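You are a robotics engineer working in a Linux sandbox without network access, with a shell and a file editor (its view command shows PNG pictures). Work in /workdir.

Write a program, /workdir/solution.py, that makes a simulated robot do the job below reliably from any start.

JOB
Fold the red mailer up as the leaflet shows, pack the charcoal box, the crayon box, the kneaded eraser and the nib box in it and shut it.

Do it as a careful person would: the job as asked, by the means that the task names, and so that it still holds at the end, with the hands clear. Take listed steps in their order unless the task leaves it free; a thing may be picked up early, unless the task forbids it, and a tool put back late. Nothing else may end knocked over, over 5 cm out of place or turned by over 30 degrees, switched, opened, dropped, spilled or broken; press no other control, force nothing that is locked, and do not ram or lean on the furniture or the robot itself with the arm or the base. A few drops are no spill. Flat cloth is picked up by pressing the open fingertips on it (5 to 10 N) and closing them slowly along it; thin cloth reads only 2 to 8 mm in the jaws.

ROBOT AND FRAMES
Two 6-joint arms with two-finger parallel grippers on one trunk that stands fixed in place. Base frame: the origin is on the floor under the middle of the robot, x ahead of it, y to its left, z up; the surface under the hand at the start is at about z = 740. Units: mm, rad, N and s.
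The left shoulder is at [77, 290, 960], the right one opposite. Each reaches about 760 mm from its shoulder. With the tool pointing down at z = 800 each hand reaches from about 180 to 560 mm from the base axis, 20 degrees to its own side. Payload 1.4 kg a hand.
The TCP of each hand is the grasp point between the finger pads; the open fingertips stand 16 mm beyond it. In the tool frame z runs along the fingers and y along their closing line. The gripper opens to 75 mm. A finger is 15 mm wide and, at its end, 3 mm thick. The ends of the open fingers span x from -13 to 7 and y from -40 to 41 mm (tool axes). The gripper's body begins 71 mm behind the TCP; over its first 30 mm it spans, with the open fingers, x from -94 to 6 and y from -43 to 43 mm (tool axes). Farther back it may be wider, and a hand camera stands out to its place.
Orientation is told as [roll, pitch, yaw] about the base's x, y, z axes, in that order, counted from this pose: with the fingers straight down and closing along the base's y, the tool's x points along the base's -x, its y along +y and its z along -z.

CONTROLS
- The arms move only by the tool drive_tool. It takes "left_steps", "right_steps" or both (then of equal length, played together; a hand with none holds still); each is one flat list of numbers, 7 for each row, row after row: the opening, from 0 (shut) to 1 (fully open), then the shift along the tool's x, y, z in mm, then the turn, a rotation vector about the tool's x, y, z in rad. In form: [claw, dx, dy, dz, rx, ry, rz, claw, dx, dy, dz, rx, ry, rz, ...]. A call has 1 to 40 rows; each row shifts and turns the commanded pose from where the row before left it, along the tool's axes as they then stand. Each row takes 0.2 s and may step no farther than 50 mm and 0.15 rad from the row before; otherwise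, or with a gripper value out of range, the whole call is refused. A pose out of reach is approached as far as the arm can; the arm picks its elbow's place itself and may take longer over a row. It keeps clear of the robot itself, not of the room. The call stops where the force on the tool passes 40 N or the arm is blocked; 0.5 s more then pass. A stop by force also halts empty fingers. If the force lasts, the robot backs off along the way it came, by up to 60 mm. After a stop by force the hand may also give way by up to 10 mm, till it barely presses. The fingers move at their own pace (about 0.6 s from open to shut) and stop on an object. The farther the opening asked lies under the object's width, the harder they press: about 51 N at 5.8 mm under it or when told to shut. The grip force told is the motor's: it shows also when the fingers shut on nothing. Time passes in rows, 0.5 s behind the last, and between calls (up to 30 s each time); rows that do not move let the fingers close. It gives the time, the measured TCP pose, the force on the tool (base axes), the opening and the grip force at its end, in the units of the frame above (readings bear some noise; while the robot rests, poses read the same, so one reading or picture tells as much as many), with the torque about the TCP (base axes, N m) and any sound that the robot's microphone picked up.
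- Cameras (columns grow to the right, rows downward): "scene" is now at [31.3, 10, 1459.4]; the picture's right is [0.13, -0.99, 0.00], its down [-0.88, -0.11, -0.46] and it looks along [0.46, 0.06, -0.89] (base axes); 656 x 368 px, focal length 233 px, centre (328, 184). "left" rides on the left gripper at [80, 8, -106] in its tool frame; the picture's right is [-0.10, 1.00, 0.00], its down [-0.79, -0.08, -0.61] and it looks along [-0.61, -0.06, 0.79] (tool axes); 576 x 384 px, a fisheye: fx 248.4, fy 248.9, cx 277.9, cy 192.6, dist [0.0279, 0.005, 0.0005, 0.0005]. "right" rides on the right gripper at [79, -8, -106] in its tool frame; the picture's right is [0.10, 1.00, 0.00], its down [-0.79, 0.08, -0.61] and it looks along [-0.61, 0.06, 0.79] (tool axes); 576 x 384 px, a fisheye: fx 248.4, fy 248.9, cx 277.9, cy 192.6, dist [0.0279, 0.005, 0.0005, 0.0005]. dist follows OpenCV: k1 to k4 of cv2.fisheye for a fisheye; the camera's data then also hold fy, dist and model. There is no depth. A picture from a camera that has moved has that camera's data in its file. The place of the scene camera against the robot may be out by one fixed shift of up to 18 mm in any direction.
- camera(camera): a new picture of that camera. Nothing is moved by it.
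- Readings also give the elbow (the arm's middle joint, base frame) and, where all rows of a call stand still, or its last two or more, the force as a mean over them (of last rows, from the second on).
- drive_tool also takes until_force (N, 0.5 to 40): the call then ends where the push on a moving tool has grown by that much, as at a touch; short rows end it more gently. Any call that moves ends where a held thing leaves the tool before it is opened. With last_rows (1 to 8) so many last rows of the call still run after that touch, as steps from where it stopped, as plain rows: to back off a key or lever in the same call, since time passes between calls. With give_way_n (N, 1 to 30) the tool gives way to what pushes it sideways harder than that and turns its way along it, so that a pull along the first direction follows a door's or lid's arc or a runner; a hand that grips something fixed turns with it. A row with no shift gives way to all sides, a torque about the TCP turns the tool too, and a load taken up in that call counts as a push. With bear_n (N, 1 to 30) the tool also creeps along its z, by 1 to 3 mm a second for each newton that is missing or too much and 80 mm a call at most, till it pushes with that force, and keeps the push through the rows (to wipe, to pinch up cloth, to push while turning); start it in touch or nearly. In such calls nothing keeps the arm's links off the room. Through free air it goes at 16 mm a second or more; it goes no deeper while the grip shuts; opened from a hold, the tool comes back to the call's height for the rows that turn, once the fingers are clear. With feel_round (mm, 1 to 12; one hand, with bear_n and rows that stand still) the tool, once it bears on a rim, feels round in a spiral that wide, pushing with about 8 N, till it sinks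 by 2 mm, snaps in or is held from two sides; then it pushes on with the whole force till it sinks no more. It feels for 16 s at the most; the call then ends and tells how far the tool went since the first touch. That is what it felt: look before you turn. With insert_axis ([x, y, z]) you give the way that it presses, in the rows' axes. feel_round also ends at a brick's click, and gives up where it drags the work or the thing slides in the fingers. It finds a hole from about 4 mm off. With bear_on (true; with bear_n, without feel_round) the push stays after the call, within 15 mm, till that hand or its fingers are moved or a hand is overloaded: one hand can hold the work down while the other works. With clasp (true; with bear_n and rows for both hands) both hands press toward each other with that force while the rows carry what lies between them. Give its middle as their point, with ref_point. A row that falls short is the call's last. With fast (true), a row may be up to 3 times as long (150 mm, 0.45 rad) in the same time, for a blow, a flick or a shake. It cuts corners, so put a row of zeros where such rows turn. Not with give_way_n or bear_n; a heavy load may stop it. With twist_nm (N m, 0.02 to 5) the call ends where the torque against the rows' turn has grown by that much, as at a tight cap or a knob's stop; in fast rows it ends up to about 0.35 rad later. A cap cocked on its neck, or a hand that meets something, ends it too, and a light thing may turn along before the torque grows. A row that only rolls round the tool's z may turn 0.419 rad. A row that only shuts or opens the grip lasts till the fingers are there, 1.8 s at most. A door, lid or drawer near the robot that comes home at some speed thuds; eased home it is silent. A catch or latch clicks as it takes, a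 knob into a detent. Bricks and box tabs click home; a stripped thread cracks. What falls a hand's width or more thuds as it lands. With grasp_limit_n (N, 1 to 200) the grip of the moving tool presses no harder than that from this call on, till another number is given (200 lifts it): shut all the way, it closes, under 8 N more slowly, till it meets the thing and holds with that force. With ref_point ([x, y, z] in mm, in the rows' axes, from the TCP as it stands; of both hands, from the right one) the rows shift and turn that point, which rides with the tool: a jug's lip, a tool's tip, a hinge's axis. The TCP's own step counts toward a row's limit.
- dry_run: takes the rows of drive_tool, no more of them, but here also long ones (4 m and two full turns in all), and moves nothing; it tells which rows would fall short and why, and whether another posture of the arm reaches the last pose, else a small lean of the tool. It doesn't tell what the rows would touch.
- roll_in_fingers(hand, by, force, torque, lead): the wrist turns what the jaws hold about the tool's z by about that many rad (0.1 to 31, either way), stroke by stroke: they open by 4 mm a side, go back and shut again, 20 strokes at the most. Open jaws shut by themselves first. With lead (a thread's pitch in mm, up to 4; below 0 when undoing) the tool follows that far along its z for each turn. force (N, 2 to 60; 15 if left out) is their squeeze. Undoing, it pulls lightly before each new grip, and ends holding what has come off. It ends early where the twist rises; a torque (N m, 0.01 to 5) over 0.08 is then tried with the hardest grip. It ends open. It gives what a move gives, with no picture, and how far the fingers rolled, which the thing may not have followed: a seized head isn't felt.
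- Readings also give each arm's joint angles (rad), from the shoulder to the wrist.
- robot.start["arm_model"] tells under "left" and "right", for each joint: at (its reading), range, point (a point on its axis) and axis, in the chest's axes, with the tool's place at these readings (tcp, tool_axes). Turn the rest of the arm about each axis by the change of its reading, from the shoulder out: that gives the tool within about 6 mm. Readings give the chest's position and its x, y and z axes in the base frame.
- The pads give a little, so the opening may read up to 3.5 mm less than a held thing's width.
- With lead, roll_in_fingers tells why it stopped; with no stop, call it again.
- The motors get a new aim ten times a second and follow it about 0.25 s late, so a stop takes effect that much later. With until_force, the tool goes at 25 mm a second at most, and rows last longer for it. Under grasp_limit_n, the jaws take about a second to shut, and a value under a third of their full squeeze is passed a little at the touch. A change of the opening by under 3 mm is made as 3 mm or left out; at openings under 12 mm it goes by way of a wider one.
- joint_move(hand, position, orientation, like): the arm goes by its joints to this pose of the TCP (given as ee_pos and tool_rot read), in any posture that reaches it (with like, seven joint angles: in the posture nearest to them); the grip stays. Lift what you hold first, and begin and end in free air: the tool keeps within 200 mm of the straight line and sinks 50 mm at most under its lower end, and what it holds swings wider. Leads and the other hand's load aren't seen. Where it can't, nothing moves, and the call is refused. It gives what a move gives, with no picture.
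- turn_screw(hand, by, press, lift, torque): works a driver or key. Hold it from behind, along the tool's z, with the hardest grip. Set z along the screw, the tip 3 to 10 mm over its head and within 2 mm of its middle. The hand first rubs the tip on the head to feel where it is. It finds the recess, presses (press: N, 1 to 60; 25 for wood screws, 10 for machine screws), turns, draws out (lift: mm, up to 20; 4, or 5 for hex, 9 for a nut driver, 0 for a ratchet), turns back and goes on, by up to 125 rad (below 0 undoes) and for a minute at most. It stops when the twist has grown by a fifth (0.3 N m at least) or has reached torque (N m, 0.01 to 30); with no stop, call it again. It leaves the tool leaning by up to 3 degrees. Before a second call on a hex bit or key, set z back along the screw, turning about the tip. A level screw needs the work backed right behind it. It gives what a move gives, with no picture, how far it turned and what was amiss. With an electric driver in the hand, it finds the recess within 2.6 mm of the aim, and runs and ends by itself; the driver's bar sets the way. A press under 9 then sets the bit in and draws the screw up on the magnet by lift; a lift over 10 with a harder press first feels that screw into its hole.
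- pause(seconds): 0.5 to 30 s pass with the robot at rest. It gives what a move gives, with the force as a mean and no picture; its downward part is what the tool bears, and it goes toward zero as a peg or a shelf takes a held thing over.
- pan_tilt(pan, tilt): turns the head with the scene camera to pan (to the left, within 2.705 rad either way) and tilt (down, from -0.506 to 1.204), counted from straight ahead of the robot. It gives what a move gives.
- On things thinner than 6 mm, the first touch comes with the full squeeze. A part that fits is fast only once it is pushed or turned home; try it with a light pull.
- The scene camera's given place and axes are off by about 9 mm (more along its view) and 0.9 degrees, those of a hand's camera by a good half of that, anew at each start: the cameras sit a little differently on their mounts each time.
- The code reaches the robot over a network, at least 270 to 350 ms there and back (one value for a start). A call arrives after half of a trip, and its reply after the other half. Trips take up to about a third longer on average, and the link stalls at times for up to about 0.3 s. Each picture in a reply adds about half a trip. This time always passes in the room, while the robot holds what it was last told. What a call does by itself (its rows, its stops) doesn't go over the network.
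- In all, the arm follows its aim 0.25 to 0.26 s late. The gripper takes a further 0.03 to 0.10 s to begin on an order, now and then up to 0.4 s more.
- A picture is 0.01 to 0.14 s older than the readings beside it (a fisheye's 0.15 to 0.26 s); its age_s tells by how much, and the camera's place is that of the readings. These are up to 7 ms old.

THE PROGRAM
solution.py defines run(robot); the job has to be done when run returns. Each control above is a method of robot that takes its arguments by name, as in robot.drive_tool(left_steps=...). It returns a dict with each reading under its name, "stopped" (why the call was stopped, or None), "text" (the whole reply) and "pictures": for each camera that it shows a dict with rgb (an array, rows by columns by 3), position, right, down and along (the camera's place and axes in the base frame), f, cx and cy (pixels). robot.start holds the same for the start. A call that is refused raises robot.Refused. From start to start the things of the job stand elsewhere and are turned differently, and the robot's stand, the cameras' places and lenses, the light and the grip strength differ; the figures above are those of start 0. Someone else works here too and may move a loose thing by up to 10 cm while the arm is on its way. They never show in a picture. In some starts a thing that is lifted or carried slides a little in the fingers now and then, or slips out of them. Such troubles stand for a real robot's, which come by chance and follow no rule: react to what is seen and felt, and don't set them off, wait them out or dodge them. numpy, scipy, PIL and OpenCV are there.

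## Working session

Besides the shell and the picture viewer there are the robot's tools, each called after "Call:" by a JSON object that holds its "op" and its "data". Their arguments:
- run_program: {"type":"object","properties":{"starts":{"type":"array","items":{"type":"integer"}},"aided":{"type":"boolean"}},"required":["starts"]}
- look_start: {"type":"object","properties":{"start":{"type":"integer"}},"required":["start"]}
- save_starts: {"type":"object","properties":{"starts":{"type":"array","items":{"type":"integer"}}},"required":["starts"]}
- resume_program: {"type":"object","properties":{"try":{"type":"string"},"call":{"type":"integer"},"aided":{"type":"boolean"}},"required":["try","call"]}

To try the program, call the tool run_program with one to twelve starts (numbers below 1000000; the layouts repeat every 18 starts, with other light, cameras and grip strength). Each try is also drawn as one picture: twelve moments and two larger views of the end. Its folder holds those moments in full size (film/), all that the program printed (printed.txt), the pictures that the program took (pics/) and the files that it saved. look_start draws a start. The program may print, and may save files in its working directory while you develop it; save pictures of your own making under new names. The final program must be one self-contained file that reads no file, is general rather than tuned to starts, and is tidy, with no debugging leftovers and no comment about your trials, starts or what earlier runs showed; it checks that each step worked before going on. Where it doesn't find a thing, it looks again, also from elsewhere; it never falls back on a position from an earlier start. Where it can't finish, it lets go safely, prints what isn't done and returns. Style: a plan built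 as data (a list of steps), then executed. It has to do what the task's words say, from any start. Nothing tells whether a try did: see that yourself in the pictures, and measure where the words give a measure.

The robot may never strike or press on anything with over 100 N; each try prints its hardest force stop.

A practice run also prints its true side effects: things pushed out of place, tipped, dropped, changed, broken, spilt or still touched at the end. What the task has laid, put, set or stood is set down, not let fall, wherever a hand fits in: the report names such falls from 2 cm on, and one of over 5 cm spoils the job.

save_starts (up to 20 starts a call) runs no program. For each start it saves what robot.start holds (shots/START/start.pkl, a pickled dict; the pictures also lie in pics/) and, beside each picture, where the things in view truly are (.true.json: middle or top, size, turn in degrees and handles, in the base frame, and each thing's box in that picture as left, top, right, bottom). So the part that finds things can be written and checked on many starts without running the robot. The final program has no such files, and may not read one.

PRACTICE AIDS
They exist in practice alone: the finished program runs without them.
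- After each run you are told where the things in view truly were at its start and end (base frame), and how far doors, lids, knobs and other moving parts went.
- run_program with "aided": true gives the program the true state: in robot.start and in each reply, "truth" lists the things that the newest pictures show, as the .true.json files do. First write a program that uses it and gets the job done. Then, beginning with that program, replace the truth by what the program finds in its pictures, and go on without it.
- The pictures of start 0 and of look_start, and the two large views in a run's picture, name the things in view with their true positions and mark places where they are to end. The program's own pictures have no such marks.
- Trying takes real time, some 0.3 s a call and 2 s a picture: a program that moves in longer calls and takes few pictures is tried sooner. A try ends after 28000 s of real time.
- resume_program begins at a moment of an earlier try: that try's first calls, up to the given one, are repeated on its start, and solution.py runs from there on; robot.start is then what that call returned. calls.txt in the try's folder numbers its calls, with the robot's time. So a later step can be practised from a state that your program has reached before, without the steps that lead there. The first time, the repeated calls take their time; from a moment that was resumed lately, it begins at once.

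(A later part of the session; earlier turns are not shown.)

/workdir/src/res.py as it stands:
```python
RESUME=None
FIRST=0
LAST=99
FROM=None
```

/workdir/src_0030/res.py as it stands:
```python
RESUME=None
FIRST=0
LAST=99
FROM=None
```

```bash
cd /workdir && cat src/sides.py && cat src/kin.py
```

```text
HOLD_DEPTH, CARRY_ANGLE = 24.0, 72.0
WORKER, TAG = {-1: 'left', 1: 'right'}, {-1: ' L', 1: ' R'}


def leaning(s, outward, frontward):
    """Tool axes with the camera toward the box's front, the wrist leaned toward side s and toward the front."""
    return tool(swung(EZ, s * EX, outward), -EY, frontward)


def carry(job, grip, path):
    """Pinches the front wall and slides the box along a path by it."""
    pinch(job, grip, HOLD_DEPTH)
    if not pinched(job, grip.hand):
        raise Trouble('the front wall was missed')
    way = grip.way(max(CARRY_ANGLE, job.angles['front']), HOLD_DEPTH).but(EZ)
    job.move({grip.hand: [way.carried(box) for box in [job.box] + path]}, 14)
    job.box = path[-1]


def turn_round(job):
    """Turns the box by its front wall toward the robot, as far as one grip allows."""
    path = slide(job.box, job.facing(), 1.0)

    def reach(grip):
        easy = [grip.ease(box, [job.angles['front'], CARRY_ANGLE]) > 0.2 for box in [job.box] + path]
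        return np.cumprod(easy).sum() - 1
    grip = easiest((reach(g) - g.lean / 100, g) for g in grips('front'))
    carry(job, grip, path[:reach(grip)])
    let_go(job, grip, job.angles['front'], HOLD_DEPTH)


def holding(s):
    return Grip(WORKER[-s], 'front', (-s * 60, -51.6), 52.1, s, 36)


def can_hold(job, s):
    return min(holding(s).ease(box, [job.angles['front'], CARRY_ANGLE], HOLD_DEPTH)
               for box in [job.box] + slide(job.box, job.facing(), 1.0)) > 0.08 and job.lies_at(job.facing(), 110, 30)


def hold_front(job, s):
    """For work on side s, the other hand takes the front wall, sets the box straight and bears down on it."""
    grip = holding(s)
    if job.holder == grip.hand:
        return
    release_front(job)
    if not can_hold(job, s):
        turn_round(job)
        job.look()
    carry(job, grip, slide(job.box, job.facing(), 1.0))
    rest = job.angles['front']
    job.go(grip.hand, grip.way(max(CARRY_ANGLE, rest), HOLD_DEPTH, press=6),
           grip.way(np.clip(rest, 83, 90), HOLD_DEPTH, press=12, torque=100 * (rest < 80)), speed=6)
    job.holder, job.front_rest, job.angles['front'] = grip.hand, min(rest, 90), 90
    if not pinched(job, grip.hand):
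        raise Trouble('the front wall slipped out of the fingers')
    job.look()


def release_front(job, *creases):
    if job.holder:
        s = SIDE[job.holder]
        grip, job.holder, job.angles['front'] = holding(s), None, job.front_rest
        job.go(grip.hand, grip.way(job.front_rest, HOLD_DEPTH, press=4), speed=6)
        let_go(job, grip, job.front_rest, HOLD_DEPTH)
        job.go(grip.hand, job.goal(grip.hand).but([-s * 90, -20, 20]), speed=40)
        job.look('front', *creases)


def set_straight(job):
    if not job.lies_at(job.facing(), 15, 7):
        hold_front(job, 1)
    release_front(job)


def fold_ear(job, s, wall):
    """Pushes an ear of the front or back wall far in with a fingertip, so that it springs back to square."""
    hand, name, back = WORKER[s], wall + ' ear' + TAG[s], wall == 'back'

    def way(angle, share=1.0, radius=31.0):
        t = back * np.interp(angle, (20, 100), (0, 1))
        T = frames({**job.angles, name: angle, 'back': (1 - t) * job.angles['back'] + t * 90})[name]
        return Way(tool(swung(EZ, -EY, 4 * back + 20 * t), -s * EX, -30),
                   apply(T, (s * (94.8 + radius), 75 if back else -75, -4)), 0,
                   share * (55 / radius * T[:3, 2] - 1.5 * t * EZ), CORNER)
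    hold_front(job, s)
    start = way(job.angles[name] - 22, 0)
    job.travel({hand: [start.but([s * 25, 0, 45]), start]}, 70)
    most = 154 if back else 143
    job.go(hand, *[way(angle) for angle in np.linspace(job.angles[name] + 15, most, 8)], *[way(most)] * 16, speed=8)
    job.note('ear', hand)
    job.angles[name] = 82
    job.go(hand, way(115, 0.5), way(90, 0.1), way(60, 0), way(60, 0).but([s * 25, 0, 45]), speed=10)


def side_way(s, outer, roll, radius, opening, outward, share=1.0):
    """The finger on the inner half of a side wall that is raised and rolled by these angles."""
    tag = TAG[s]
    T = frames({'outer' + tag: outer, 'top' + tag: roll / 2, 'inner' + tag: roll / 2})['inner' + tag]
    at = apply(T, (s * (158.2 + radius), np.interp(roll, (60, 120), (-20, -10)), -CARD / 2))
    R = leaning(s, outward, np.interp(outer, (25, 70), (0, 38)))
    point = fingertip(R, -s * EX, opening, 2.5) if radius < 50 else fingertip(R, -s * EX, opening, 4.5) - 18 * EZ
    return Way(R, at, opening, share * 110 / radius * (T[:3, 2] + s * T[:3, 0] * (roll > 110)), point)


def get_under(job, s):
    """Tips the box to get a finger under a side wall that lies flat."""
    hand, holder = WORKER[s], WORKER[-s]
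    under = side_way(s, 6, 7, 50, 0, 45, 0)
    job.travel({hand: [under.but([s * 32, 0, 50]), under.but([s * 32, 0, 8])]}, 70)
    held, crease = job.goal(holder), pose(None, -s * 98.2 * EX)
    tipped = held.free().carried(crease @ pose(turn(-s * 0.125 * EY)) @ inv(crease))
    job.move({hand: [under.but(s * 32 * EX)] * 3 + [under], holder: [held.free(), tipped]}, 5, job.box)
    job.move({hand: [side_way(s, 14, 14, 50, 0, 45, 0.3)], holder: [held.free(), held]}, 5, job.box)
    job.go(hand, side_way(s, 30, 20, 50, 0, 45, 0.5), speed=9)


def raise_side(job, s):
    """Folds a side wall up and its inner half over, from flat or from where it has sprung back to."""
    hand, outer = WORKER[s], job.angles['outer' + TAG[s]]

    def outside(x, outward, opening, push=0.0):
        R = leaning(s, outward, 38 - outward / 3)
        return Way(R, (s * x, -12, 35), opening, -s * push * EX, fingertip(R, s * EX, opening))
    if outer > 25 and job.misses[roll_in, s]:
        job.travel({hand: [outside(190, 45, 62).but(30 * EZ), outside(190, 45, 62)]}, 70)
        job.go(hand, outside(110, 45, 62), *[outside(99, *k, 4) for k in ((45, 62), (20, 46), (0, 41))], speed=6)
    else:
        if outer > 25:
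            start = side_way(s, outer - 15, 0, 34, 0, 45, 0)
            job.travel({hand: [start.but([s * 45, 0, 30]), start.but(s * 45 * EX), start]}, 70)
        else:
            get_under(job, s)
        job.go(hand, side_way(s, 47, 22, 34, 0, 35, 0.4), side_way(s, 66, 22, 35, 0, 15, 0.4),
               side_way(s, 88, 24, 36, 10, 0, 0.5), speed=9)
        job.go(hand, *[side_way(s, 90, roll, 37, gap, 0) for roll, gap in ((60, 45), (95, 54), (125, 50))], speed=5)
    job.angles['outer' + TAG[s]] = 90
    job.note('up', hand, hand, 'scene')


def roll_in(job, s):
    """Rolls the inner wall over the ears and squeezes it, low down, till its tab drops into the slot."""
    hand, tag = WORKER[s], TAG[s]
    job.misses[roll_in, s] += 1
    narrower = min(38, job.goal(hand).opening - 9)
    job.go(hand, side_way(s, 90, 150, 37, narrower, 0), side_way(s, 90, 168, 37, 26, 0), speed=5)
    job.angles.update({'top' + tag: 78, 'inner' + tag: 102, 'front': 90, 'back': 87})
    job.note('168', hand)

    def astride(z, opening, press=0.0):
        return Way(leaning(s, 0, 38), (s * 94.7, -13, z), opening, -press * EZ, CORNER)
    job.go(hand, *[astride(14, 16, -2).but(-3 * s * EX)] * 2, *[astride(14, 0, -2)] * 3, speed=3)
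    for opening in (8.5, 9.2, 7.8):
        job.go(hand, *[astride(15, 15)] * 2, *[astride(31, 15)] * 2, *[astride(29, opening)] * 4,
               astride(27, opening, 12), *[astride(21, opening, 17)] * 3, astride(19, opening), speed=4)
        job.note('stroke', hand)
        if 'click' in job.heard:
            break
    job.go(hand, *[astride(19, 32)] * 3, astride(72, 32).but(-5 * EY), astride(80, 32).but([s * 60, -20, 0]),
           speed=14)
    job.note('off', hand)


def press_home(job, s):
    """Presses on the top of a rolled side wall, so that its tab sits deep in the slot."""
    hand = WORKER[s]

    def way(z, press=0.0):
        return Way(leaning(s, 0, 31), (s * 92, -16, z), 0, -press * EZ, CORNER)
    job.travel({hand: [way(75).but([s * 60, -20, 0]), way(72)]}, 75)
    job.go(hand, way(62), way(53), *[way(54, 22)] * 2, speed=4)
    job.note('pressed', hand)
    job.go(hand, way(56), way(68), way(75).but([s * 60, -20, 0]))
    job.angles.update({'top' + TAG[s]: 90, 'inner' + TAG[s]: 90})


def square_back(job, s):
    """Nudges the back wall upright from behind, so that its ears lie low enough for the side wall to roll over."""
    def way(x, y):
        return Way(tool(EZ, s * EX, 50), (s * x, y, 95), 0, point=CORNER)
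    behind = apply(frames(job.angles)['lid'], (0, 145, 0))[1] + 32
    job.travel({WORKER[s]: [way(170, -20), way(170, behind), way(113, behind)]}, 95)
    job.go(WORKER[s], way(113, 40), way(113, 40), speed=6)
    job.note('square', WORKER[s], 'scene', WORKER[s])
    job.angles['back'] = 88
    job.go(WORKER[s], way(115, 88), way(170, 90), way(170, -20))


def fold_side(job):
    """Rolls a side wall in; one whose wing is bent comes second, when the back wall is held upright."""
    s = min({-1, 1} - job.clicked, key=lambda s: (max(job.angles['wing' + TAG[s]], 7), s))
    outer, *others = [name + TAG[s] for name in ('outer', 'top', 'wing')]

    def caught():
        return job.angles[outer] > 78 and job.misses[roll_in, s] > (0 if 'click' in job.heard else 2)
    hold_front(job, s)
    job.go(WORKER[-s], holding(s).way(90, HOLD_DEPTH, press=12, torque=100))
    if not caught():
        if job.angles['back'] < 87 and not job.clicked:
            square_back(job, s)
            job.look('back')
        raise_side(job, s)
        job.heard = ''
        roll_in(job, s)
    if 'click' not in job.heard:
        job.look(outer, *others)
    if job.angles[outer] > 78:
        press_home(job, s)
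        job.look(outer, *others)
    if caught():
        job.clicked.add(s)
        job.latched.update({name + TAG[s]: 90.0 for name in ('outer', 'top', 'inner', 'front ear', 'back ear')})
        job.angles.update(job.latched)
        job.front_rest = 88
import copy
import re
from collections import Counter, namedtuple
from contextlib import suppress
from functools import cache, partial
from itertools import product

import numpy as np
import cv2
from scipy.ndimage import gaussian_filter1d
from scipy.spatial import ConvexHull
from scipy.spatial.transform import Rotation as Rot

HANDS = ('left', 'right')
SIDE = {'left': 1.0, 'right': -1.0}
DOWN = np.diag([-1.0, 1.0, -1.0])
EX, EY, EZ = np.eye(3)
UPPER, FORE, FORE_BEND, WRIST, PALM, CRANK = 264.0, 252.2, 0.2402, 74.0, 166.3, 44.0
Q_LOW = np.array([-2.58, -1.53, 0.04, -1.53, 0.04, -2.05])
Q_HIGH = np.array([3.01, 2.05, 3.05, 1.53, 3.10, 2.05])


def unit(v):
    v = np.asarray(v, float)
    return v / np.linalg.norm(v)


def turn(v):
    return cv2.Rodrigues(np.asarray(v, float))[0]


def rotvec(R):
    return Rot.from_matrix(R).as_rotvec()


def pose(R=None, p=(0, 0, 0)):
    T = np.eye(4)
    if R is not None:
        T[:3, :3] = R
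    T[:3, 3] = p
    return T


def inv(T):
    return pose(T[:3, :3].T, -T[:3, :3].T @ T[:3, 3])


def apply(T, points):
    return np.asarray(points, float) @ T[:3, :3].T + T[:3, 3]


def read_pose(reply, hand):
    return pose(Rot.from_euler('xyz', reply[hand + '_tool_rot']).as_matrix() @ DOWN, reply[hand + '_ee_pos'])


def chain(hand, q):
    """Tool pose, joint axes and points on them for six joint angles."""
    s = SIDE[hand]
    out = np.array([np.cos(q[0]), -s * np.sin(q[0]), 0.0])
    n = np.array([-out[1], out[0], 0.0])

    def way(a):
        return np.sin(a) * out + np.cos(a) * EZ
    foot = np.array([60.0, 300.0 * s, 960.0])
    shoulder = foot + 20.0 * out
    elbow = shoulder + UPPER * way(q[1])
    wrist = elbow + FORE * way(q[1] + q[2] - FORE_BEND)
    pitch = q[1] + q[2] + q[3]
    d, a = way(pitch), way(pitch - np.pi / 2)
    knuckle = wrist + WRIST * d
    R = turn(s * a * (q[4] - np.pi / 2)) @ np.column_stack([-a, n, d]) @ turn(-s * q[5] * EZ)
    T = pose(R, knuckle + PALM * R[:, 2] + CRANK * R[:, 0])
    axes = np.array([-s * EZ, n, n, n, s * a, -s * R[:, 2]])
    return T, axes, np.array([foot, shoulder, elbow, wrist, knuckle, knuckle])


def forward(hand, q):
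    return chain(hand, q)[0]


def jacobian(hand, q):
    T, axes, points = chain(hand, q)
    return np.vstack([np.cross(axes, T[:3, 3] - points).T, axes.T])


def joints(hand, T):
    """Joint angles for a tool pose and how far (rad) they are from the nearest limit."""
    s = SIDE[hand]
    R = T[:3, :3]
    k = T[:3, 3] - PALM * R[:, 2] - CRANK * R[:, 0] - np.array([60.0, 300.0 * s, 960.0])
    out = unit([k[0], k[1], 0.0])
    n = np.array([-out[1], out[0], 0.0])
    pitch = np.arctan2(R[:, 2] @ out, R[2, 2]) % (2 * np.pi)
    d = np.sin(pitch) * out + np.cos(pitch) * EZ
    a = -np.cos(pitch) * out + np.sin(pitch) * EZ
    swing = np.arcsin(np.clip(R[:, 2] @ n, -1, 1))
    rest = (turn(a * swing) @ np.column_stack([-a, n, d])).T @ R
    w = k - WRIST * d - 20.0 * out
    r = np.linalg.norm(w)
    c = (r * r - UPPER ** 2 - FORE ** 2) / (2 * UPPER * FORE)
    bend = np.arccos(np.clip(c, -1, 1))
    q1 = np.arctan2(w @ out, w[2]) - np.arctan2(FORE * np.sin(bend), UPPER + FORE * np.cos(bend))
    q2 = bend + FORE_BEND
    q = np.array([-s * np.arctan2(out[1], out[0]), q1, q2, pitch - q1 - q2,
                  np.pi / 2 + s * swing, -s * np.arctan2(rest[1, 0], rest[0, 0])])
    return q, min((q - Q_LOW).min(), (Q_HIGH - q).min(), (UPPER + FORE - 8.0 - r) / 200.0)
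```

```bash
cd /workdir && for d in runs/104_*; do echo "## $d"; grep -E "^[a-z].*: " $d/out.txt | cut -c1-200 | uniq -c; grep '^==' $d/out.txt | sed 's/== [0-9]* //; s/ t=.*//' | uniq -c | awk '$1>1'; done; cat src/devjob.py; cat go.sh; cat tools/final.py
```

```text
## runs/104_start57
      1 raise the back wall: the flap was missed
      2 make room
      6 slide the mailer round
      2 raise the back wall
## runs/104_start58
     12 make room: the left hand cannot reach far enough
     14 make room
## runs/104_start59
      3 make room
      8 slide the mailer round
      2 raise the back wall
## runs/104_start61
      1 pack the nib box: the nib box is not seen where it was
      2 make room
      2 slide the mailer round
      3 pack the nib box
## runs/104_start63
      2 make room
      5 slide the mailer round
## runs/104_start65
      4 make room
      4 slide the mailer round
      2 raise the back wall
## runs/104_start66
      3 pack the crayon box: the crayon box is not seen where it was
      4 make room
      4 slide the mailer round
      4 pack the crayon box
## runs/104_start68
      1 raise the back wall: a move was cut short: stopped in row 7 (right hand): the force on the tool passed its limit at 40 N (the readings are from after the stop); the commanded pose is now the measured 
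      4 make room
      4 slide the mailer round
      3 raise the back wall
## runs/104_start69
      1 make room: the crayon box is not seen where it was
      4 make room
      4 slide the mailer round
      2 turn the front wall to the robot
## runs/104_start70
      1 raise the back wall: a move was cut short: stopped in row 11 (right hand): the force on the tool passed its limit at 40 N (the readings are from after the stop); the commanded pose is now the measured
      4 make room
      4 slide the mailer round
      3 raise the back wall
      2 pack the crayon box
## runs/104_start71
      2 make room
      4 slide the mailer round
      2 raise the back wall
## runs/104_start72
      6 roll the second side wall in: the mailer is not seen clearly
      4 make room
      2 slide the mailer round
      5 roll the second side wall in
import traceback,time as _time
SHORT={'front wall':'front','back wall':'back','lid':'lid','lid tuck flap':'tuck','tuck flap':'tuck'}
for _t,_n in (('L','left'),('R','right')):
    SHORT.update({_n+' '+k:v+' '+_t for k,v in {'front ear':'front ear','back ear':'back ear','outer wall':'outer','wall top':'top','inner wall':'inner','lid wing':'wing'}.items()})
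class Dev(Job):
    def __init__(s,robot):
        if RESUME: robot.start['pictures']={h:dict(position=[0,0,0],right=[1,0,0],down=[0,1,0],along=[0,0,1]) for h in HANDS}
        Job.__init__(s,robot); s.r=robot; s.off=None; s.true=None; s.ang={}; s.things={}; s.fresh=set(); s.shots=[]; s.looks=[]; s.step=0; s.told={}
        if RESUME:
            st=_pk.loads(RESUME)
            for h,d in st.pop('arms').items(): d['goal']=Way(*d['goal']);s.arms[h].__dict__.update(d)
            s.__dict__.update(st)
            if s.leaflet is None: s.leaflet=np.array([(s.far+.15*z,y,740+z) for y in range(-250,110,10) for z in range(0,260,10)])
    def n(s): return FIRST+len(s.r.log)-1
    def tell(s,*a): print('   ',*a)
    def tell_seek(s,name,views,merit,place):
        e=(place_of(inv(s.off@s.things[name])@place)*[1,1,57.3]) if name in s.things and s.off is not None else np.zeros(3);e[2]=(e[2]+90)%180-90
        if merit<0.75 or np.abs(e).max()>5: print('    seek',name,[v.name[0] for v in views],round(merit,2),place_of(place).round(1),'err',e.round())
    def begin(s,step):
        s.step=PLAN.index(step);s.r.states[s.n()]=s.state()
        print('==',s.n(),step.name,'t=%d'%[l[2]['time_s'] for l in s.r.log if 'time_s' in l[2]][-1])
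    def state(s):
        st={k:v for k,v in s.__dict__.items() if k not in('r','robot','arms','views','shots','looks','heard','misses')}
        st['arms']={h:dict(a.__dict__,goal=(a.goal.R,a.goal.at,a.goal.opening,a.goal.force,a.goal.point,a.goal.torque)) for h,a in s.arms.items()}
        return _pk.dumps(st)
    def move(s,*a,**k):
        n=len(s.heard)
        try: Job.move(s,*a,**k)
        finally:
            ex=[l for l in s.heard[n:].replace('time_s','\ntime_s').split('\n') if l and not l.startswith(('left_','right_','left joints','right joints','chest','head','time','stops so'))]
            if ex: print('%4d TEXT'%s.n(),[l[:75] for l in ex])
            s.r.states[s.n()]=s.state()
    def shot(s,c):
        x=Job.shot(s,c);s.shots.append((s.n(),dict(x.__dict__,picture=dict(x.picture,rgb=cv2.imencode('.png',x.picture['rgb'])[1]))))
        for t in s.r.log[-1][2].get('truth',[]):
            if t['name']=='red mailer': s.true=on_table(*t['centre'][:2],np.radians(t['yaw'])); s.m=t
            elif 'now' in t: n=SHORT.get(t['name'][11:],t['name'][11:]);s.ang[n]=t['now'];s.fresh.add(n)
            elif 'centre' in t and 'yaw' in t: s.things[t['name']]=on_table(*t['centre'][:2],np.radians(t['yaw']))
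        return x
    def truly(s):
        if s.true is None: return print()
        if s.off is None: s.off=s.box@inv(s.true)
        new={k:v for k,v in s.ang.items() if abs(v-s.told.get(k,0))>2.5};s.told.update(new)
        print(' | true',(place_of(inv(s.box)@s.off@s.true)*[1,1,57.3]).round().astype(int),'z %d tilt %d'%(s.m['centre'][2]-741,s.m['tilt']) if s.m['tilt'] else '',{k:round(v) for k,v in new.items()} or '')
    def note(s,tag,h,*cams):
        a=s.arms[h];g=s.goal(h)
        print('%4d'%s.n(),tag,h[0],'off',(s.where(h,g.point)-g.at).round().astype(int),'F',(s.box[:3,:3].T@a.felt(g.point)).round().astype(int),'w',a.width,end='')
        if 'truth' in s.r.start:
            for c in dict.fromkeys(cams or [h]): s.shot(c)
        s.truly()
    def look(s,*creases):
        s.fresh=set();before=(s.box.copy(),dict(s.angles));s.share=-1
        try: Job.look(s,*creases)
        finally:
            s.looks.append((s.n(),len(s.views),before,creases,s.box.copy(),dict(s.angles),{k:s.ang[k] for k in s.fresh}))
            print('%4d look q %.2f moved'%(s.n(),s.share),(place_of(inv(before[0])@s.box)*[1,1,57.3]).round().astype(int),{k:round(s.angles[k]) for k in s.angles if k in creases or abs(s.angles[k]-before[1][k])>2.5} or '',
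                  *['ERR %s %+d'%(k,s.angles[k]-s.ang[k]) for k in s.fresh if k in (*WATCHED,*creases) and abs(s.angles[k]-s.ang[k])>4],end='');s.truly()
            s.r.states[s.n()]=s.state()
def run(robot):
    robot=Logged(robot);job=Dev(robot)
    try:
        if RESUME: job.look()
        for step in PLAN[[p.name for p in PLAN].index(FROM) if FROM else job.step:LAST]:
            if not carry_out(job,step): print('FAILED',step.name);back_off(job);break
        else: print('DONE')
    except Exception: print(traceback.format_exc()[-1200:])
    finally:
        print('cpu',round(_time.process_time()));robot.dump();_pk.dump((job.shots,job.looks,job.flaws,job.off),open('shots.pkl','wb'))
#!/bin/bash
# go.sh [run call]   (LAST=n limits the plan)
cd /workdir; python tools/res.py $1 $2; ./build.sh kin.py cam.py model.py calib.py shape.py eyes.py track.py spot.py arm.py flap.py job.py survey.py walls.py sides.py lid.py items.py plan.py dev.py res.py devjob.py
import re,ast,sys
HEAD='''"""Folds the red mailer up, packs the four things in it and shuts it.

PLAN, near the end, lists the steps. Each is tried till the cameras show that it is done.
Lengths are in mm and forces in N; creases and leans are in degrees, other angles in rad.
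The box's own axes start in the middle of its floor: x to its right, y to its back wall, z up.
"""
'''
PARTS=[('kin','Poses and the arms\' kinematics'),('cam','Lenses'),('model','The mailer'),('calib','The arms\' flaws and shapes'),('shape',None),
('eyes','Pictures'),('track','Seeing the mailer'),('spot','Seeing the things to pack'),('arm','Moving the arms'),('flap','Ways to hold flaps'),
('job','The state of the job'),('survey','Steps: survey and calibration'),('walls','Steps: the flat blank and its long walls'),
('sides','Steps: ears and side walls'),('lid','Steps: the lid'),('items','Steps: the things to pack'),('plan','The plan')]
out=[]
for name,title in PARTS:
    s=open('/workdir/src/%s.py'%name).read()
    s=''.join(l for l in s.splitlines(True) if not re.match(r'\s*(job\.(note|tell|tell_seek|begin)\(|self\.share =)',l)).strip('\n')
    if name=='kin':
        i=s.index('HANDS = ');out.append(HEAD+s[:i].strip('\n'));s=s[i:]
    out.append(('# ---- %s ----\n\n'%title if title else '')+s)
src='\n\n\n'.join(out)+'\n'
open(sys.argv[1] if len(sys.argv)>1 else '/workdir/solution.py','w').write(src)
t=ast.parse(src);import builtins
loads={n.id for n in ast.walk(t) if isinstance(n,ast.Name) and isinstance(n.ctx,ast.Load)}|{n.attr for n in ast.walk(t) if isinstance(n,ast.Attribute) and isinstance(n.ctx,ast.Load)}
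defs={n.name for n in ast.walk(t) if isinstance(n,(ast.FunctionDef,ast.ClassDef))}|{n.id for n in ast.walk(t) if isinstance(n,ast.Name) and isinstance(n.ctx,ast.Store)}|{n.attr for n in ast.walk(t) if isinstance(n,ast.Attribute) and isinstance(n.ctx,ast.Store)}|{(a.asname or a.name) for n in ast.walk(t) if isinstance(n,(ast.Import,ast.ImportFrom)) for a in n.names}
args={a.arg for a in ast.walk(t) if isinstance(a,ast.arg)}|{h.name for h in ast.walk(t) if isinstance(h,ast.ExceptHandler)}
print('unused',defs-loads-{'_','run','__init__'})
print('undefined',{n.id for n in ast.walk(t) if isinstance(n,ast.Name)}-defs-args-set(dir(builtins)))
for f in ast.walk(t):
    if isinstance(f,ast.FunctionDef):
        used={n.id for n in ast.walk(f) if isinstance(n,ast.Name) and isinstance(n.ctx,ast.Load)}
        own={a.arg for a in f.args.args}|{n.id for n in ast.walk(f) if isinstance(n,ast.Name) and isinstance(n.ctx,ast.Store)}
        if own-used-{'_'}: print('unused in',f.name,own-used-{'_'})
top=[n.name for n in t.body if isinstance(n,ast.FunctionDef)];print('twice',{n for n in top if top.count(n)>1})
L=src.split('\n');print(len(L),'lines; over 120:',sum(len(l)>120 for l in L),'over 132:',[i+1 for i,l in enumerate(L) if len(l)>132])
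print('no doc',[n.name for n in t.body if isinstance(n,ast.FunctionDef) and not ast.get_docstring(n) and n.end_lineno-n.lineno>7])
```

```bash
cd /workdir && cat src/flap.py && cat src/shape.py && cat src/calib.py && sed -n 1,40p runs/104_start58/out.txt | cut -c1-200; cat tools/res.py; ls tools
```

```text
CORNER = TIP + 6.0 * EX
MIDDLE = np.array([0.0, 35.0, 0.0])
PINCH_ANGLE, SLIDE_ANGLE = 42.0, 70.0


def swung(a, b, degrees):
    return np.cos(np.radians(degrees)) * np.asarray(a) + np.sin(np.radians(degrees)) * np.asarray(b)


def tool(back, camera, lean=0.0):
    """Tool axes with the wrist toward back, then leaned toward the side that the camera is on."""
    z = -swung(back, camera, lean)
    y = unit(np.cross(z, camera))
    return np.column_stack([np.cross(y, z), y, z])


def fingertip(R, toward, opening, outside=0.0):
    """The tool point at the corner of the finger that lies toward a direction."""
    return CORNER + (opening / 2 + outside) * np.sign(R[:, 1] @ toward) * EY


def ease(hand, T):
    """How well an arm holds a pose: the room in its joints, and between its wrist and the stand's plate."""
    q, room = joints(hand, T)
    _, axes, at = chain(hand, q)
    balls = np.array([at[3], (at[2] + at[3]) / 2, at[4] + 60 * SIDE[hand] * axes[4], at[4],
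                      *apply(T, [(85, 0, -120), (-70, 0, -85)])])
    gap = np.hypot(np.maximum(balls[:, 0] - 150, 0), np.maximum(balls[:, 2] - 895, 0))
    return min(room, (gap - [52, 46, 46, 36, 27, 46]).min() / 100)


def placed(x, y, degrees):
    """The box's pose with the blank's middle at x, y, turned from where the lid points straight ahead."""
    return on_table(x, y, np.radians(degrees - 90)) @ pose(None, -MIDDLE)


def slide(start, end, haste=2.5):
    """Poses of the box on its way from one to another, turning about the blank's middle."""
    a, b = apply(start, MIDDLE), apply(end, MIDDLE)
    spin = rotvec(end[:3, :3] @ start[:3, :3].T)
    count = 1 + int(max(np.linalg.norm(spin) / 0.13, np.linalg.norm(b - a) / 30))
    return [pose(turn(t * spin) @ start[:3, :3], a + min(1.0, haste * t) * (b - a)) @ pose(None, -MIDDLE)
            for t in np.linspace(0, 1, count + 1)[1:]]


class Grip:
    """A way for one hand to take a flap whose crease lies on the table."""

    def __init__(self, hand, name, hinge, length, camera, lean):
        self.hand, self.name, self.length, self.lean = hand, name, length, lean
        self.hinge, self.axis = np.array([*hinge, CARD / 2]), PANELS[name][2]
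        self.out, self.camera = np.cross(EZ, self.axis), camera * self.axis

    def along(self, angle):
        return swung(self.out, EZ, angle)

    def tool(self, angle):
        return tool(self.along(angle), self.camera, self.lean)

    def way(self, angle, depth, opening=0.0, press=0.0, torque=0.0):
        lever = (self.length - depth) * self.along(angle)
        return Way(self.tool(angle), self.hinge + lever, opening, -press * EZ, CORNER,
                   torque * self.axis + press * np.cross(lever, EZ))

    def ease(self, box, angles, depth=15.0):
        return min(ease(self.hand, box @ self.way(angle, depth).pose) for angle in angles)

    def ways_to_take(self):
        edge = self.hinge + self.length * self.out
        return [Way(self.tool(PINCH_ANGLE), edge + 15 * self.out, 0), self.way(PINCH_ANGLE, 15)]

    def ways_to_slide(self):
        return [self.way(SLIDE_ANGLE, 20), self.way(SLIDE_ANGLE - 8, -35)]

    def prying(self, angle, opening, press=0.0, torque=0.0, push=0.0):
        """The jaws span the flap, with one finger on the card just beyond its crease."""
        return Way(self.tool(angle), self.hinge - 11 * self.out + EZ, opening, -press * EZ - push * self.out,
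                   fingertip(self.tool(90), -self.out, self.length + 11), torque * self.axis)

    def ways_to_pry(self):
        return [self.prying(86, 0, 22, -300, 7), self.prying(127, 0, 22, 160, 7), self.prying(127, 0),
                self.prying(86, 0).but(55 * EZ), Way(self.tool(90), self.hinge + 55 * self.out, 0)]


SPOTS = {'front': ([(-40, -51.6), (40, -51.6)], 52.1, 0), 'tuck': ([(-35, 203.8), (0, 203.8), (35, 203.8)], 45.6, 0),
         **{name + tag: ([(s * x, y)], length, bother) for tag, s in ((' L', -1), (' R', 1))
            for name, x, y, length, bother in (('front ear', 94.8, -73, 46.7, 1), ('wing', 86.9, 164, 43.1, 8))}}


@cache
def grips(name):
    hinges, length, _ = SPOTS[name]
    return [Grip(hand, name, hinge + 4 * camera * PANELS[name][2][:2], length, camera, lean)
            for hand in HANDS for hinge in hinges for camera in (-1, 1) for lean in (0, 8, 19, 32)]
def block(xs, ys, zs):
    return np.array([(x, y, z) for x in xs for y in ys for z in zs], float)


def rod(a, b, radius):
    u = unit(np.cross(b - a, [0.3, 0.5, 0.1]))
    v = np.cross(unit(b - a), u)
    return np.array([end + radius * (np.cos(t) * u + np.sin(t) * v)
                     for end in (a, b) for t in np.arange(8) * np.pi / 4])


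def hand_parts(hand, width):
    """The hand as the corners of convex parts, in tool axes."""
    cuts = [(16, -6, 7, 2.5), (0, -17, 7.5, 4), (-24, -38, 9, 10), (-36, -55, 9.5, 15), (-47, -94, 10, 20),
            (-64, -94, 10, 24)]
    parts = [np.vstack([block((x0, x1), (s * width / 2, s * (width / 2 + thick)), [z]) for z, x0, x1, thick in pair])
             for s in (-1, 1) for pair in zip(cuts, cuts[1:])]
    y = 8 * SIDE[hand]
    return parts + [block((-94, 10), (-43, 43), (-82, -55)), block((-94, -70), (-18, 18), (-112, -82)),
                    rod(np.array([-44, 0, -82]), np.array([-44, 0, -195]), 31),
                    block((-20, 72), (y - 8, y + 8), (-126, -114)), block((68, 100), (y - 15, y + 15), (-136, -104))]


def arm_parts(hand, T, width):
    """The hand, wrist and arm as convex parts in the base frame."""
    _, axes, at = chain(hand, joints(hand, T)[0])
    out = SIDE[hand] * axes[4]
    return [apply(T, part) for part in hand_parts(hand, width)] + [
        rod(at[4] + 25 * out, at[4] + 90 * out, 32), rod(at[3] - 36 * axes[3], at[3] + 36 * axes[3], 36),
        rod(at[3], at[4] + 60 * out, 30), rod(at[2], at[3], 68), rod(at[1], at[2], 60)]


def clears(hand, way, points, margin):
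    """Whether an arm at a waypoint keeps off those of some points that stand above the table."""
    points = points[points[:, 2] > TABLE + 12]
    for part in arm_parts(hand, way.pose, way.opening):
        near = points[((points > part.min(0) - margin) & (points < part.max(0) + margin)).all(1)]
        if len(near):
            planes = ConvexHull(part).equations
            if (near @ planes[:, :3].T + planes[:, 3]).max(1).min() < margin:
                return False
    return True
LINK_MASS = np.array([1.5, 1.0, 0.45, 0.4, 0.6])
STIFFNESS = np.array([80.0, 80.0, 80.0, 10.0, 10.0, 10.0])
FLAWS = {'zero': (np.zeros(6), [0.015, 0.012, 0.012, 0.04, 0.04, 0.02]),
         'sag': (0.053 / STIFFNESS, 0.012 / STIFFNESS),
         'play': (np.array([2.2, 2.2, 2.2, 1.3, 1.3, 1.3]) * 1e-3, [6e-4] * 6),
         'stand': (np.zeros(6), [0.005, 0.005, 0.005, 6, 6, 3]),
         'mount': (np.zeros(6), [0.008, 0.008, 0.008, 4, 4, 4]),
         'lens': (np.zeros(3), [1.5, 1.5, 1.0])}
FLAW_MEAN, FLAW_SPREAD = [np.concatenate([v[i] for v in FLAWS.values()]) for i in (0, 1)]


def twist(x):
    return pose(turn(x[:3]), x[3:6])


def gravity(hand, q):
    """The torque (N m) that the arm's own weight puts on each joint."""
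    T, axes, at = chain(hand, q)
    centres = np.array([(at[1] + at[2]) / 2, (at[2] + at[3]) / 2, 0.2 * at[3] + 0.8 * at[4],
                        at[4] + 20 * T[:3, 2], at[4] + 75 * T[:3, 2] + 8 * T[:3, 0]])
    load = np.triu(np.ones((6, 5)), -1) * LINK_MASS
    lever = load @ centres - load.sum(1)[:, None] * at
    return 9.81e-3 * (axes[:, 1] * lever[:, 0] - axes[:, 0] * lever[:, 1])


def true_pose(hand, flaws, q, load):
    """Where the tool truly is when the motors read q and the joints bear this load."""
    middle = pose(None, (400, 0, TABLE))
    return (middle @ twist(flaws[18:24]) @ inv(middle)
            @ forward(hand, q + flaws[:6] + flaws[6:12] * load + flaws[12:18] * np.tanh(load / 0.05)))
== 0 find the mailer and measure the arms t=0
    28 [0.2 3.4 4.7 2.7 6.8 3.5 3.  2.  3.5 4.3 6.6 2.3 3.6 2.6 2.6 4.  1.4 3.9 2.3 2.6 4.4 3.5 3.7 1.7 3.2 1.8 2.5 0.1] [483.47771646 -79.1669958    2.42554422] 816.0
    near 344.0 [[ 788.  -240.   740. ]
 [ 825.5  196.   990. ]]
== 58 find the things to pack t=141
== 58 make room t=141
  72 look q 0.93 moved [1 0 0] 
    seek nib box ['s', 'l', 'r'] 0.49 [ 533.  -370.    -0.6] err [0. 0. 0.]
    seek nib box ['s', 'l', 'r'] 0.56 [ 543.  -360.     0.8] err [0. 0. 0.]
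== 75 make room t=179
  88 look q 0.92 moved [0 0 0] 
== 88 make room t=217
make room: the left hand cannot reach far enough
    ['make_room:1925', 'park:1912', 'pick:1876', 'go:1010']
  99 look q 0.92 moved [0 1 0] 
== 99 make room t=245
make room: the left hand cannot reach far enough
    ['make_room:1925', 'park:1912', 'pick:1876', 'go:1010']
 110 look q 0.92 moved [0 0 0] 
== 110 make room t=269
make room: the left hand cannot reach far enough
    ['make_room:1925', 'park:1912', 'pick:1876', 'go:1010']
 121 look q 0.91 moved [0 0 0] 
== 121 make room t=293
make room: the left hand cannot reach far enough
    ['make_room:1925', 'park:1912', 'pick:1876', 'go:1010']
 132 look q 0.92 moved [0 0 0] 
== 132 make room t=317
make room: the left hand cannot reach far enough
    ['make_room:1925', 'park:1912', 'pick:1876', 'go:1010']
 143 look q 0.92 moved [0 0 0] 
== 143 make room t=341
make room: the left hand cannot reach far enough
    ['make_room:1925', 'park:1912', 'pick:1876', 'go:1010']
 154 look q 0.92 moved [ 0 -1  0] 
== 154 make room t=366
make room: the left hand cannot reach far enough
    ['make_room:1925', 'park:1912', 'pick:1876', 'go:1010']
 165 look q 0.93 moved [0 1 0] 
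== 165 make room t=390
import sys,pickle;sys.path.insert(0,'/workdir/tools')
from mont import rd
import os
st=None;n=0
if len(sys.argv)>2:
    n=int(sys.argv[2]);f=rd(sys.argv[1])+'/states.pkl'
    if os.path.exists(f): S=pickle.load(open(f,'rb'));st=S[max(k for k in S if k<=n)]
open('/workdir/src/res.py','w').write('RESUME=%r\nFIRST=%d\nLAST=%s\nFROM=%r\n'%(st,n,os.environ.get('LAST','99'),os.environ.get('FROM')))
calls.py
check.py
check2.py
common.py
data.py
drift.py
ed.py
env.py
env2.py
final.py
full.py
inside.py
itemdata.py
itemdata2.py
itemeval.py
itemeval2.py
ithings.py
layouts.py
looks.py
mock.py
mont.py
packed.py
pic.py
pre.py
pryx.py
push.py
rays.txt
res.py
ser.py
shots.py
slots.py
top.py
trace.py
trk.py
view.py
walls_pinchslide.txt
zoom.py
```

```bash
cd /workdir && grep -n -A22 "pack the crayon box t=" runs/104_start66/out.txt | cut -c1-170 | head -50; echo; grep -n -A14 "pack the nib box t=" runs/104_start61/out.txt | cut -c1-170 | head -40
```

```text
111:== 425 pack the crayon box t=1198
112-    seek crayon box ['s', 'l', 'r'] 0.74 [ 453.  -351.    -2.6] err [0. 0. 0.]
113-pack the crayon box: the crayon box is not seen where it was
114-    ['pack:1973', 'bring_in:1947', 'pick:1874']
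115- 436 look q 0.82 moved [0 0 0] 
116:== 436 pack the crayon box t=1220
117-    seek crayon box inside ['s'] 0.2 [415.3  16.3  -3.1] err [0. 0. 0.]
118-    seek crayon box ['s', 'l', 'r'] 0.7 [ 452.  -351.    -2.7] err [0. 0. 0.]
119-    seek crayon box ['s', 'l', 'r'] 0.69 [ 452.  -351.    -2.6] err [0. 0. 0.]
120-pack the crayon box: the crayon box is not seen where it was
121-    ['pack:1973', 'bring_in:1947', 'pick:1874']
122- 447 look q 0.82 moved [0 0 0] 
123:== 447 pack the crayon box t=1244
124-    seek crayon box inside ['s'] 0.15 [413.4 -61.5  -0. ] err [0. 0. 0.]
125-pack the crayon box: the crayon box is not seen where it was
126-    ['pack:1973', 'bring_in:1947', 'pick:1874']
127- 458 look q 0.82 moved [0 0 0] 
128:== 458 pack the crayon box t=1268
129-    seek crayon box inside ['s'] 0.13 [414.4 -61.7  -0.1] err [0. 0. 0.]
130- 474 look q 0.81 moved [0 0 0] 
131-== 474 shut the lid t=1304
132- 476 hold l off [ 0  0 -3] F [ -1  -1 -16] w 13.3
133- 478 touch r off [ 1 -1 -2] F [0 0 0] w 73.4
134- 479 lid51 r off [-1 -3 -2] F [ 0 -2 -2] w 73.8
135- 480 squeezed r off [  2 -10  -5] F [ 0  2 -3] w 32.3
136- 481 in r off [ 1 -9  0] F [ 0  2 -6] w 32.6
137- 482 free r off [ 1 -4 -1] F [ 0  0 -3] w 44.9
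138- 483 down r off [0 3 3] F [ 0 -1 -2] w 44.9
139- 484 press r off [ 0  3 -4] F [ 0  0 -9] w 44.9
140- 485 press r off [ 0  2 -3] F [  0   0 -19] w 44.9
141- 493 look q 0.88 moved [ 3 -8 -4] {'front': 89, 'back': 93, 'lid': 84, 'tuck': 85, 'wing L': 81, 'wing R': 75}
142-DONE
143-cpu 191

98:== 356 pack the nib box t=1025
99-pack the nib box: the nib box is not seen where it was
100-    ['pack:1973', 'bring_in:1947', 'pick:1874']
101- 367 look q 0.84 moved [0 0 0] 
102:== 367 pack the nib box t=1047
103-    seek nib box inside ['s'] 0.0 [415.3  58.5   0.2] err [0. 0. 0.]
104- 380 look q 0.85 moved [0 0 0] 
105- 383 look q 0.85 moved [0 0 0] 
106-    seek nib box inside ['s'] 0.0 [415.5  58.6   0.2] err [0. 0. 0.]
107:== 383 pack the nib box t=1084
108-    seek nib box inside ['s'] 0.0 [415.5  58.6   0.2] err [0. 0. 0.]
109- 399 look q 0.85 moved [-1  0  0] 
110-== 399 pack the charcoal box t=1129
111- 415 look q 0.82 moved [0 0 0] 
112-    seek charcoal box inside ['s'] 0.73 [423.   14.    3.1] err [0. 0. 0.]
113-== 415 pack the crayon box t=1163
114- 431 look q 0.81 moved [0 0 0] 
115-    seek crayon box inside ['s'] 0.4 [403.  -33.7  -0.9] err [0. 0. 0.]
116-== 431 shut the lid t=1198
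117- 433 hold l off [ 0  0 -2] F [ -1   0 -16] w 13.1
118- 435 touch r off [ 1  0 -1] F [ 0 -1  1] w 73.8
119- 436 lid51 r off [ 0 -2 -1] F [ 0 -2 -2] w 74.1
120- 437 squeezed r off [  1 -12  -5] F [ 0  1 -3] w 31.3
121- 438 in r off [  1 -10  -1] F [ 0  2 -6] w 31.5
```

```bash
cd /workdir && cat tools/env.py tools/pic.py tools/itemeval2.py | head -80; cat src/spot.py; ls runs/104_start66 runs/104_start58
```

```text
import sys;sys.path.insert(0,'/workdir/tools')
from view import *
import builtins
os.chdir('/tmp');g={};exec(compile(open('/workdir/solution.py').read(),'/workdir/solution.py','exec'),g);g['print']=builtins.print
globals().update({k:v for k,v in g.items() if not k.startswith('__')});job=Dev(Mock(g,1));job.mock=True
np.set_printoptions(precision=2,suppress=True,linewidth=200)
# pic.py run/start cols scale calls...   (call numbers or a:b ranges; optional cams=..)
import sys;sys.path.insert(0,'/workdir/tools')
from common import *
sh=pickle.load(open(rd(sys.argv[1])+'/shots.pkl','rb'))[0];ims=[]
cams=[a for a in sys.argv[4:] if a[0].isalpha()]
for a in sys.argv[4:]:
    if a[0].isalpha(): continue
    if '/' in a: sh=pickle.load(open(rd(a)+'/shots.pkl','rb'))[0];continue
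    lo,hi=map(int,a.split(':')) if ':' in a else (int(a),int(a))
    for n,s in sh:
        if lo<=n<=hi and (not cams or s['name'] in cams):
            im=cv2.imdecode(s['picture']['rgb'],1)[:,:,::-1]
            im=cv2.resize(im[96:264,202:454],(576,384),interpolation=cv2.INTER_CUBIC) if s['name']=='scene' else im[::-1,::-1].copy()
            cv2.putText(im,'%d %s'%(n,s['name']),(4,20),0,0.7,(0,255,255),2);ims.append(im)
mont(ims,int(sys.argv[2]),sc=float(sys.argv[3]));print(len(ims))
import sys;sys.path.insert(0,'/workdir/tools')
from itemdata import *
from multiprocessing import Pool
cv2.setNumThreads(1)
D=sum([pickle.load(open(f,'rb')) for f in sorted(glob.glob('/workdir/data/it*.pkl'))],[])
def one(x):
    d,n,k,s,fl,T,ne,fo,lf=x;v=mk(s,fl).without([block(*zip(lf.min(0),lf.max(0)))],2).balanced();out=[]
    for name,P in T.items():
        if len(sys.argv)>1 and name[:3] not in sys.argv[1]: continue
        pts=apply(P,block(*[(-h/2,0,h/2) for h in ITEMS[name]],(0,16)))
        ok=not(v.at(v.clear,pts).min()<0.99 or v.at(v.red,pts).mean()>0.3 and name!='crayon box' or k=='home' and np.linalg.norm(v.camera[:2,3]-P[:2,3])>400)
        lo,hi=np.array((ne+10,-490.)),np.array((fo+80,490.))
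        m,p=spot_item(v,name,P[:2,3]-25,P[:2,3]+25) if ok else (np.nan,P);e=place_of(inv(P)@p)*[1,1,57.3];e[2]=(e[2]+90)%180-90
        f,q=spot_item(v.without([pts],3),name,lo,hi)
        out.append((k,name,m,e,f,d,n,q[:2,3]))
    return out
R=sum(Pool(2).map(one,D),[])
for k in ('scene','home'):
    for name in ITEMS:
        r=[x for x in R if x[:2]==(k,name)]
        if not r: continue
        t=sorted([x for x in r if x[2]==x[2]],key=lambda x:x[2]);f=sorted(r,key=lambda x:-x[4])
        print(k,name[:4],len(t),'med %.2f'%t[len(t)//2][2],'true',' '.join('%.2f(%s/%d)'%(x[2],x[5][-2:],x[6]) for x in t[:6]),'\n     false',' '.join('%.2f(%s/%d %d,%d)'%(x[4],x[5][-2:],x[6],*x[7]) for x in f[:6]))
ITEMS = {'kneaded eraser': (42.0, 32.0), 'nib box': (52.0, 26.0), 'charcoal box': (82.0, 32.0),
         'crayon box': (70.0, 30.0)}
ITEM_HEIGHT = 16.0
CONTRAST = {'kneaded eraser': 0.5, 'nib box': 0.35, 'charcoal box': 0.9, 'crayon box': 0.4}
PRINT = {'label': (0.46, -0.26, 0.10), 'brand': (0.24, 0.20, 0.38),
         'above': (0.5, 0.14, 0.5), 'below': (0.5, -0.5, -0.3)}


def footprint(name, margin=0.0):
    x, y = np.array(ITEMS[name]) / 2 + margin
    return block((-x, 0, x), (-y, 0, y), [0])


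def tint(name, rgb):
    """How much each pixel has of an item's colour, from 0 to 1."""
    r, g, b = np.moveaxis(rgb / (rgb.sum(-1, keepdims=True) + 30), -1, 0)
    share = {'kneaded eraser': np.minimum(b - r, 1.5 * (b - g)) / 0.08 - 0.6,
             'nib box': np.minimum(g - r, g - b) / 0.05 - 0.5,
             'crayon box': np.minimum(r - g - 0.008, 1.5 * (g - b) - 0.25 * (r - b)) / 0.04 - 0.7,
             'charcoal box': 2.4 - np.ptp([r, g, b], axis=0) / 0.04}[name]
    return np.clip(share, 0, 1)


def stencil(points, step, n):
    """How much of each cell of a grid round the origin the hull of some points covers."""
    hull = cv2.convexHull((points[:, 1::-1] * 4 / step + 4 * n + 1.5).round().astype(np.int32))
    fine = cv2.fillConvexPoly(np.zeros((8 * n + 4, 8 * n + 4), np.float32), hull, 1)
    return cv2.resize(fine, None, fx=0.25, fy=0.25, interpolation=cv2.INTER_AREA)


def match_item(view, name, xs, ys, yaws, base, foot=0.0):
    """An item's best match on a grid of places, by its colour and white label; its foot shows shifted from its top."""
    step, size = xs[1] - xs[0], np.array([*ITEMS[name], 0])
    n = int((np.linalg.norm(size) / 2 + np.abs(foot).max() + 10) / step)
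    grid = table_grid(*[v[0] + step * np.arange(-n, len(v) + n) for v in (xs, ys)], base + ITEM_HEIGHT)
    rgb, options = view.at(view.rgb, grid), []
    white, colour, clear = np.log(rgb.min(2) + 25), tint(name, rgb), view.at(view.clear, grid)

    def mean(layer, area):
        return cv2.filter2D(layer, -1, area / area.sum())[n:-n, n:-n]
    for yaw in yaws:
        R = turn(yaw * EZ)
        label, brand, above, below = [stencil(block((-half, half), span, [0]) * size @ R.T, step, n)
                                      for half, *span in PRINT.values()]
        body, round_it = [stencil(np.vstack([top, top + foot]), step, n)
                          for top in (footprint(name, margin) @ R.T for margin in (0, 7))]
        upper, lower = mean(white, above), mean(white, below)
        contrast = (mean(white, label) - np.maximum(upper, lower) + 0.5 * (mean(white, brand) - upper)) / CONTRAST[name]
        if name == 'charcoal box':
            merit = contrast * np.minimum(mean(colour, above), mean(colour, below))
        else:
            merit = np.maximum(contrast + 0.7, 0) * (mean(colour, body - label) - mean(colour, round_it - body))
        merit *= mean(clear, label + above + below) > 0.97
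        i, j = np.unravel_index(merit.argmax(), merit.shape)
        options.append((merit[i, j], xs[i], ys[j], yaw))
    return max(options)


def spot_item(view, name, low, high, base=0.0):
    """An item's merit and pose within an area of the table."""
    xs, ys = [np.arange(a, b, 4.0) for a, b in zip(low, high)]
    merit, x, y, yaw = match_item(view, name, xs, ys, np.radians(range(0, 360, 15)), base)
    sight = view.camera[:3, 3] - (x, y, TABLE + base)
    foot = np.clip(sight * ITEM_HEIGHT / sight[2], -45, 45) * (1, 1, 0)
    for near, turns in ((np.arange(-18.0, 19, 2), range(0, 360, 10)), (np.arange(-4.0, 5), range(-6, 7, 2))):
        merit, x, y, yaw = match_item(view, name, x + near, y + near, yaw + np.radians(turns), base, foot)
    return merit, on_table(x, y, yaw) @ pose(None, base * EZ)
runs/104_start58:
calls.txt
film
film.png
log.pkl
out.txt
pics
printed.txt
shots.pkl
solution.py
states.pkl

runs/104_start66:
calls.txt
film
film.png
log.pkl
out.txt
pics
printed.txt
shots.pkl
solution.py
states.pkl
```

```bash
cd /workdir && python tools/pic.py 104/66 3 0.8 426:428 437:439 448:450 459:461; cat tools/common.py | head -40
```

```text
4
import sys,glob,pickle,json,os
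import numpy as np,cv2
np.set_printoptions(precision=2,suppress=True,linewidth=200)
sys.path.insert(0,'/workdir/tools')
from mont import mont,rd
def use(g,*names):
    for n in names: exec(compile(open(f'/workdir/src/{n}.py').read(),f'/workdir/src/{n}.py','exec'),g)
def load(n):
    d=rd(n); log,notes=pickle.load(open(d+'/log.pkl','rb'))
    return d,log,notes
def shots(n):
    """(call index, camera, picture, last reading, reply)"""
    d,log,notes=load(n); out=[]; last=None
    fs=sorted(glob.glob(d+'/pics/*.png'),key=lambda f:int(os.path.basename(f).split('_')[0]))
    calls=[(i,c) for i,(name,kw,r) in enumerate(log) if i>0 for c in r['pictures']]
    off=int(os.path.basename(fs[-1]).split('_')[0])-calls[-1][0] if calls else 0
    for i,(name,kw,r) in enumerate(log):
        if 'left_ee_pos' in r: last=r
        for c,p in r['pictures'].items():
            p=dict(p); 
            if i==0: f=f'{d}/pics/000_{c}.png'
            else: f=fs[len(fs)-len(calls)+calls.index((i,c))]
            if not os.path.exists(f): continue
            p['rgb']=cv2.imread(f)[:,:,::-1].copy(); p['file']=os.path.basename(f)
            out.append((i,c,p,last,r))
    return out
```

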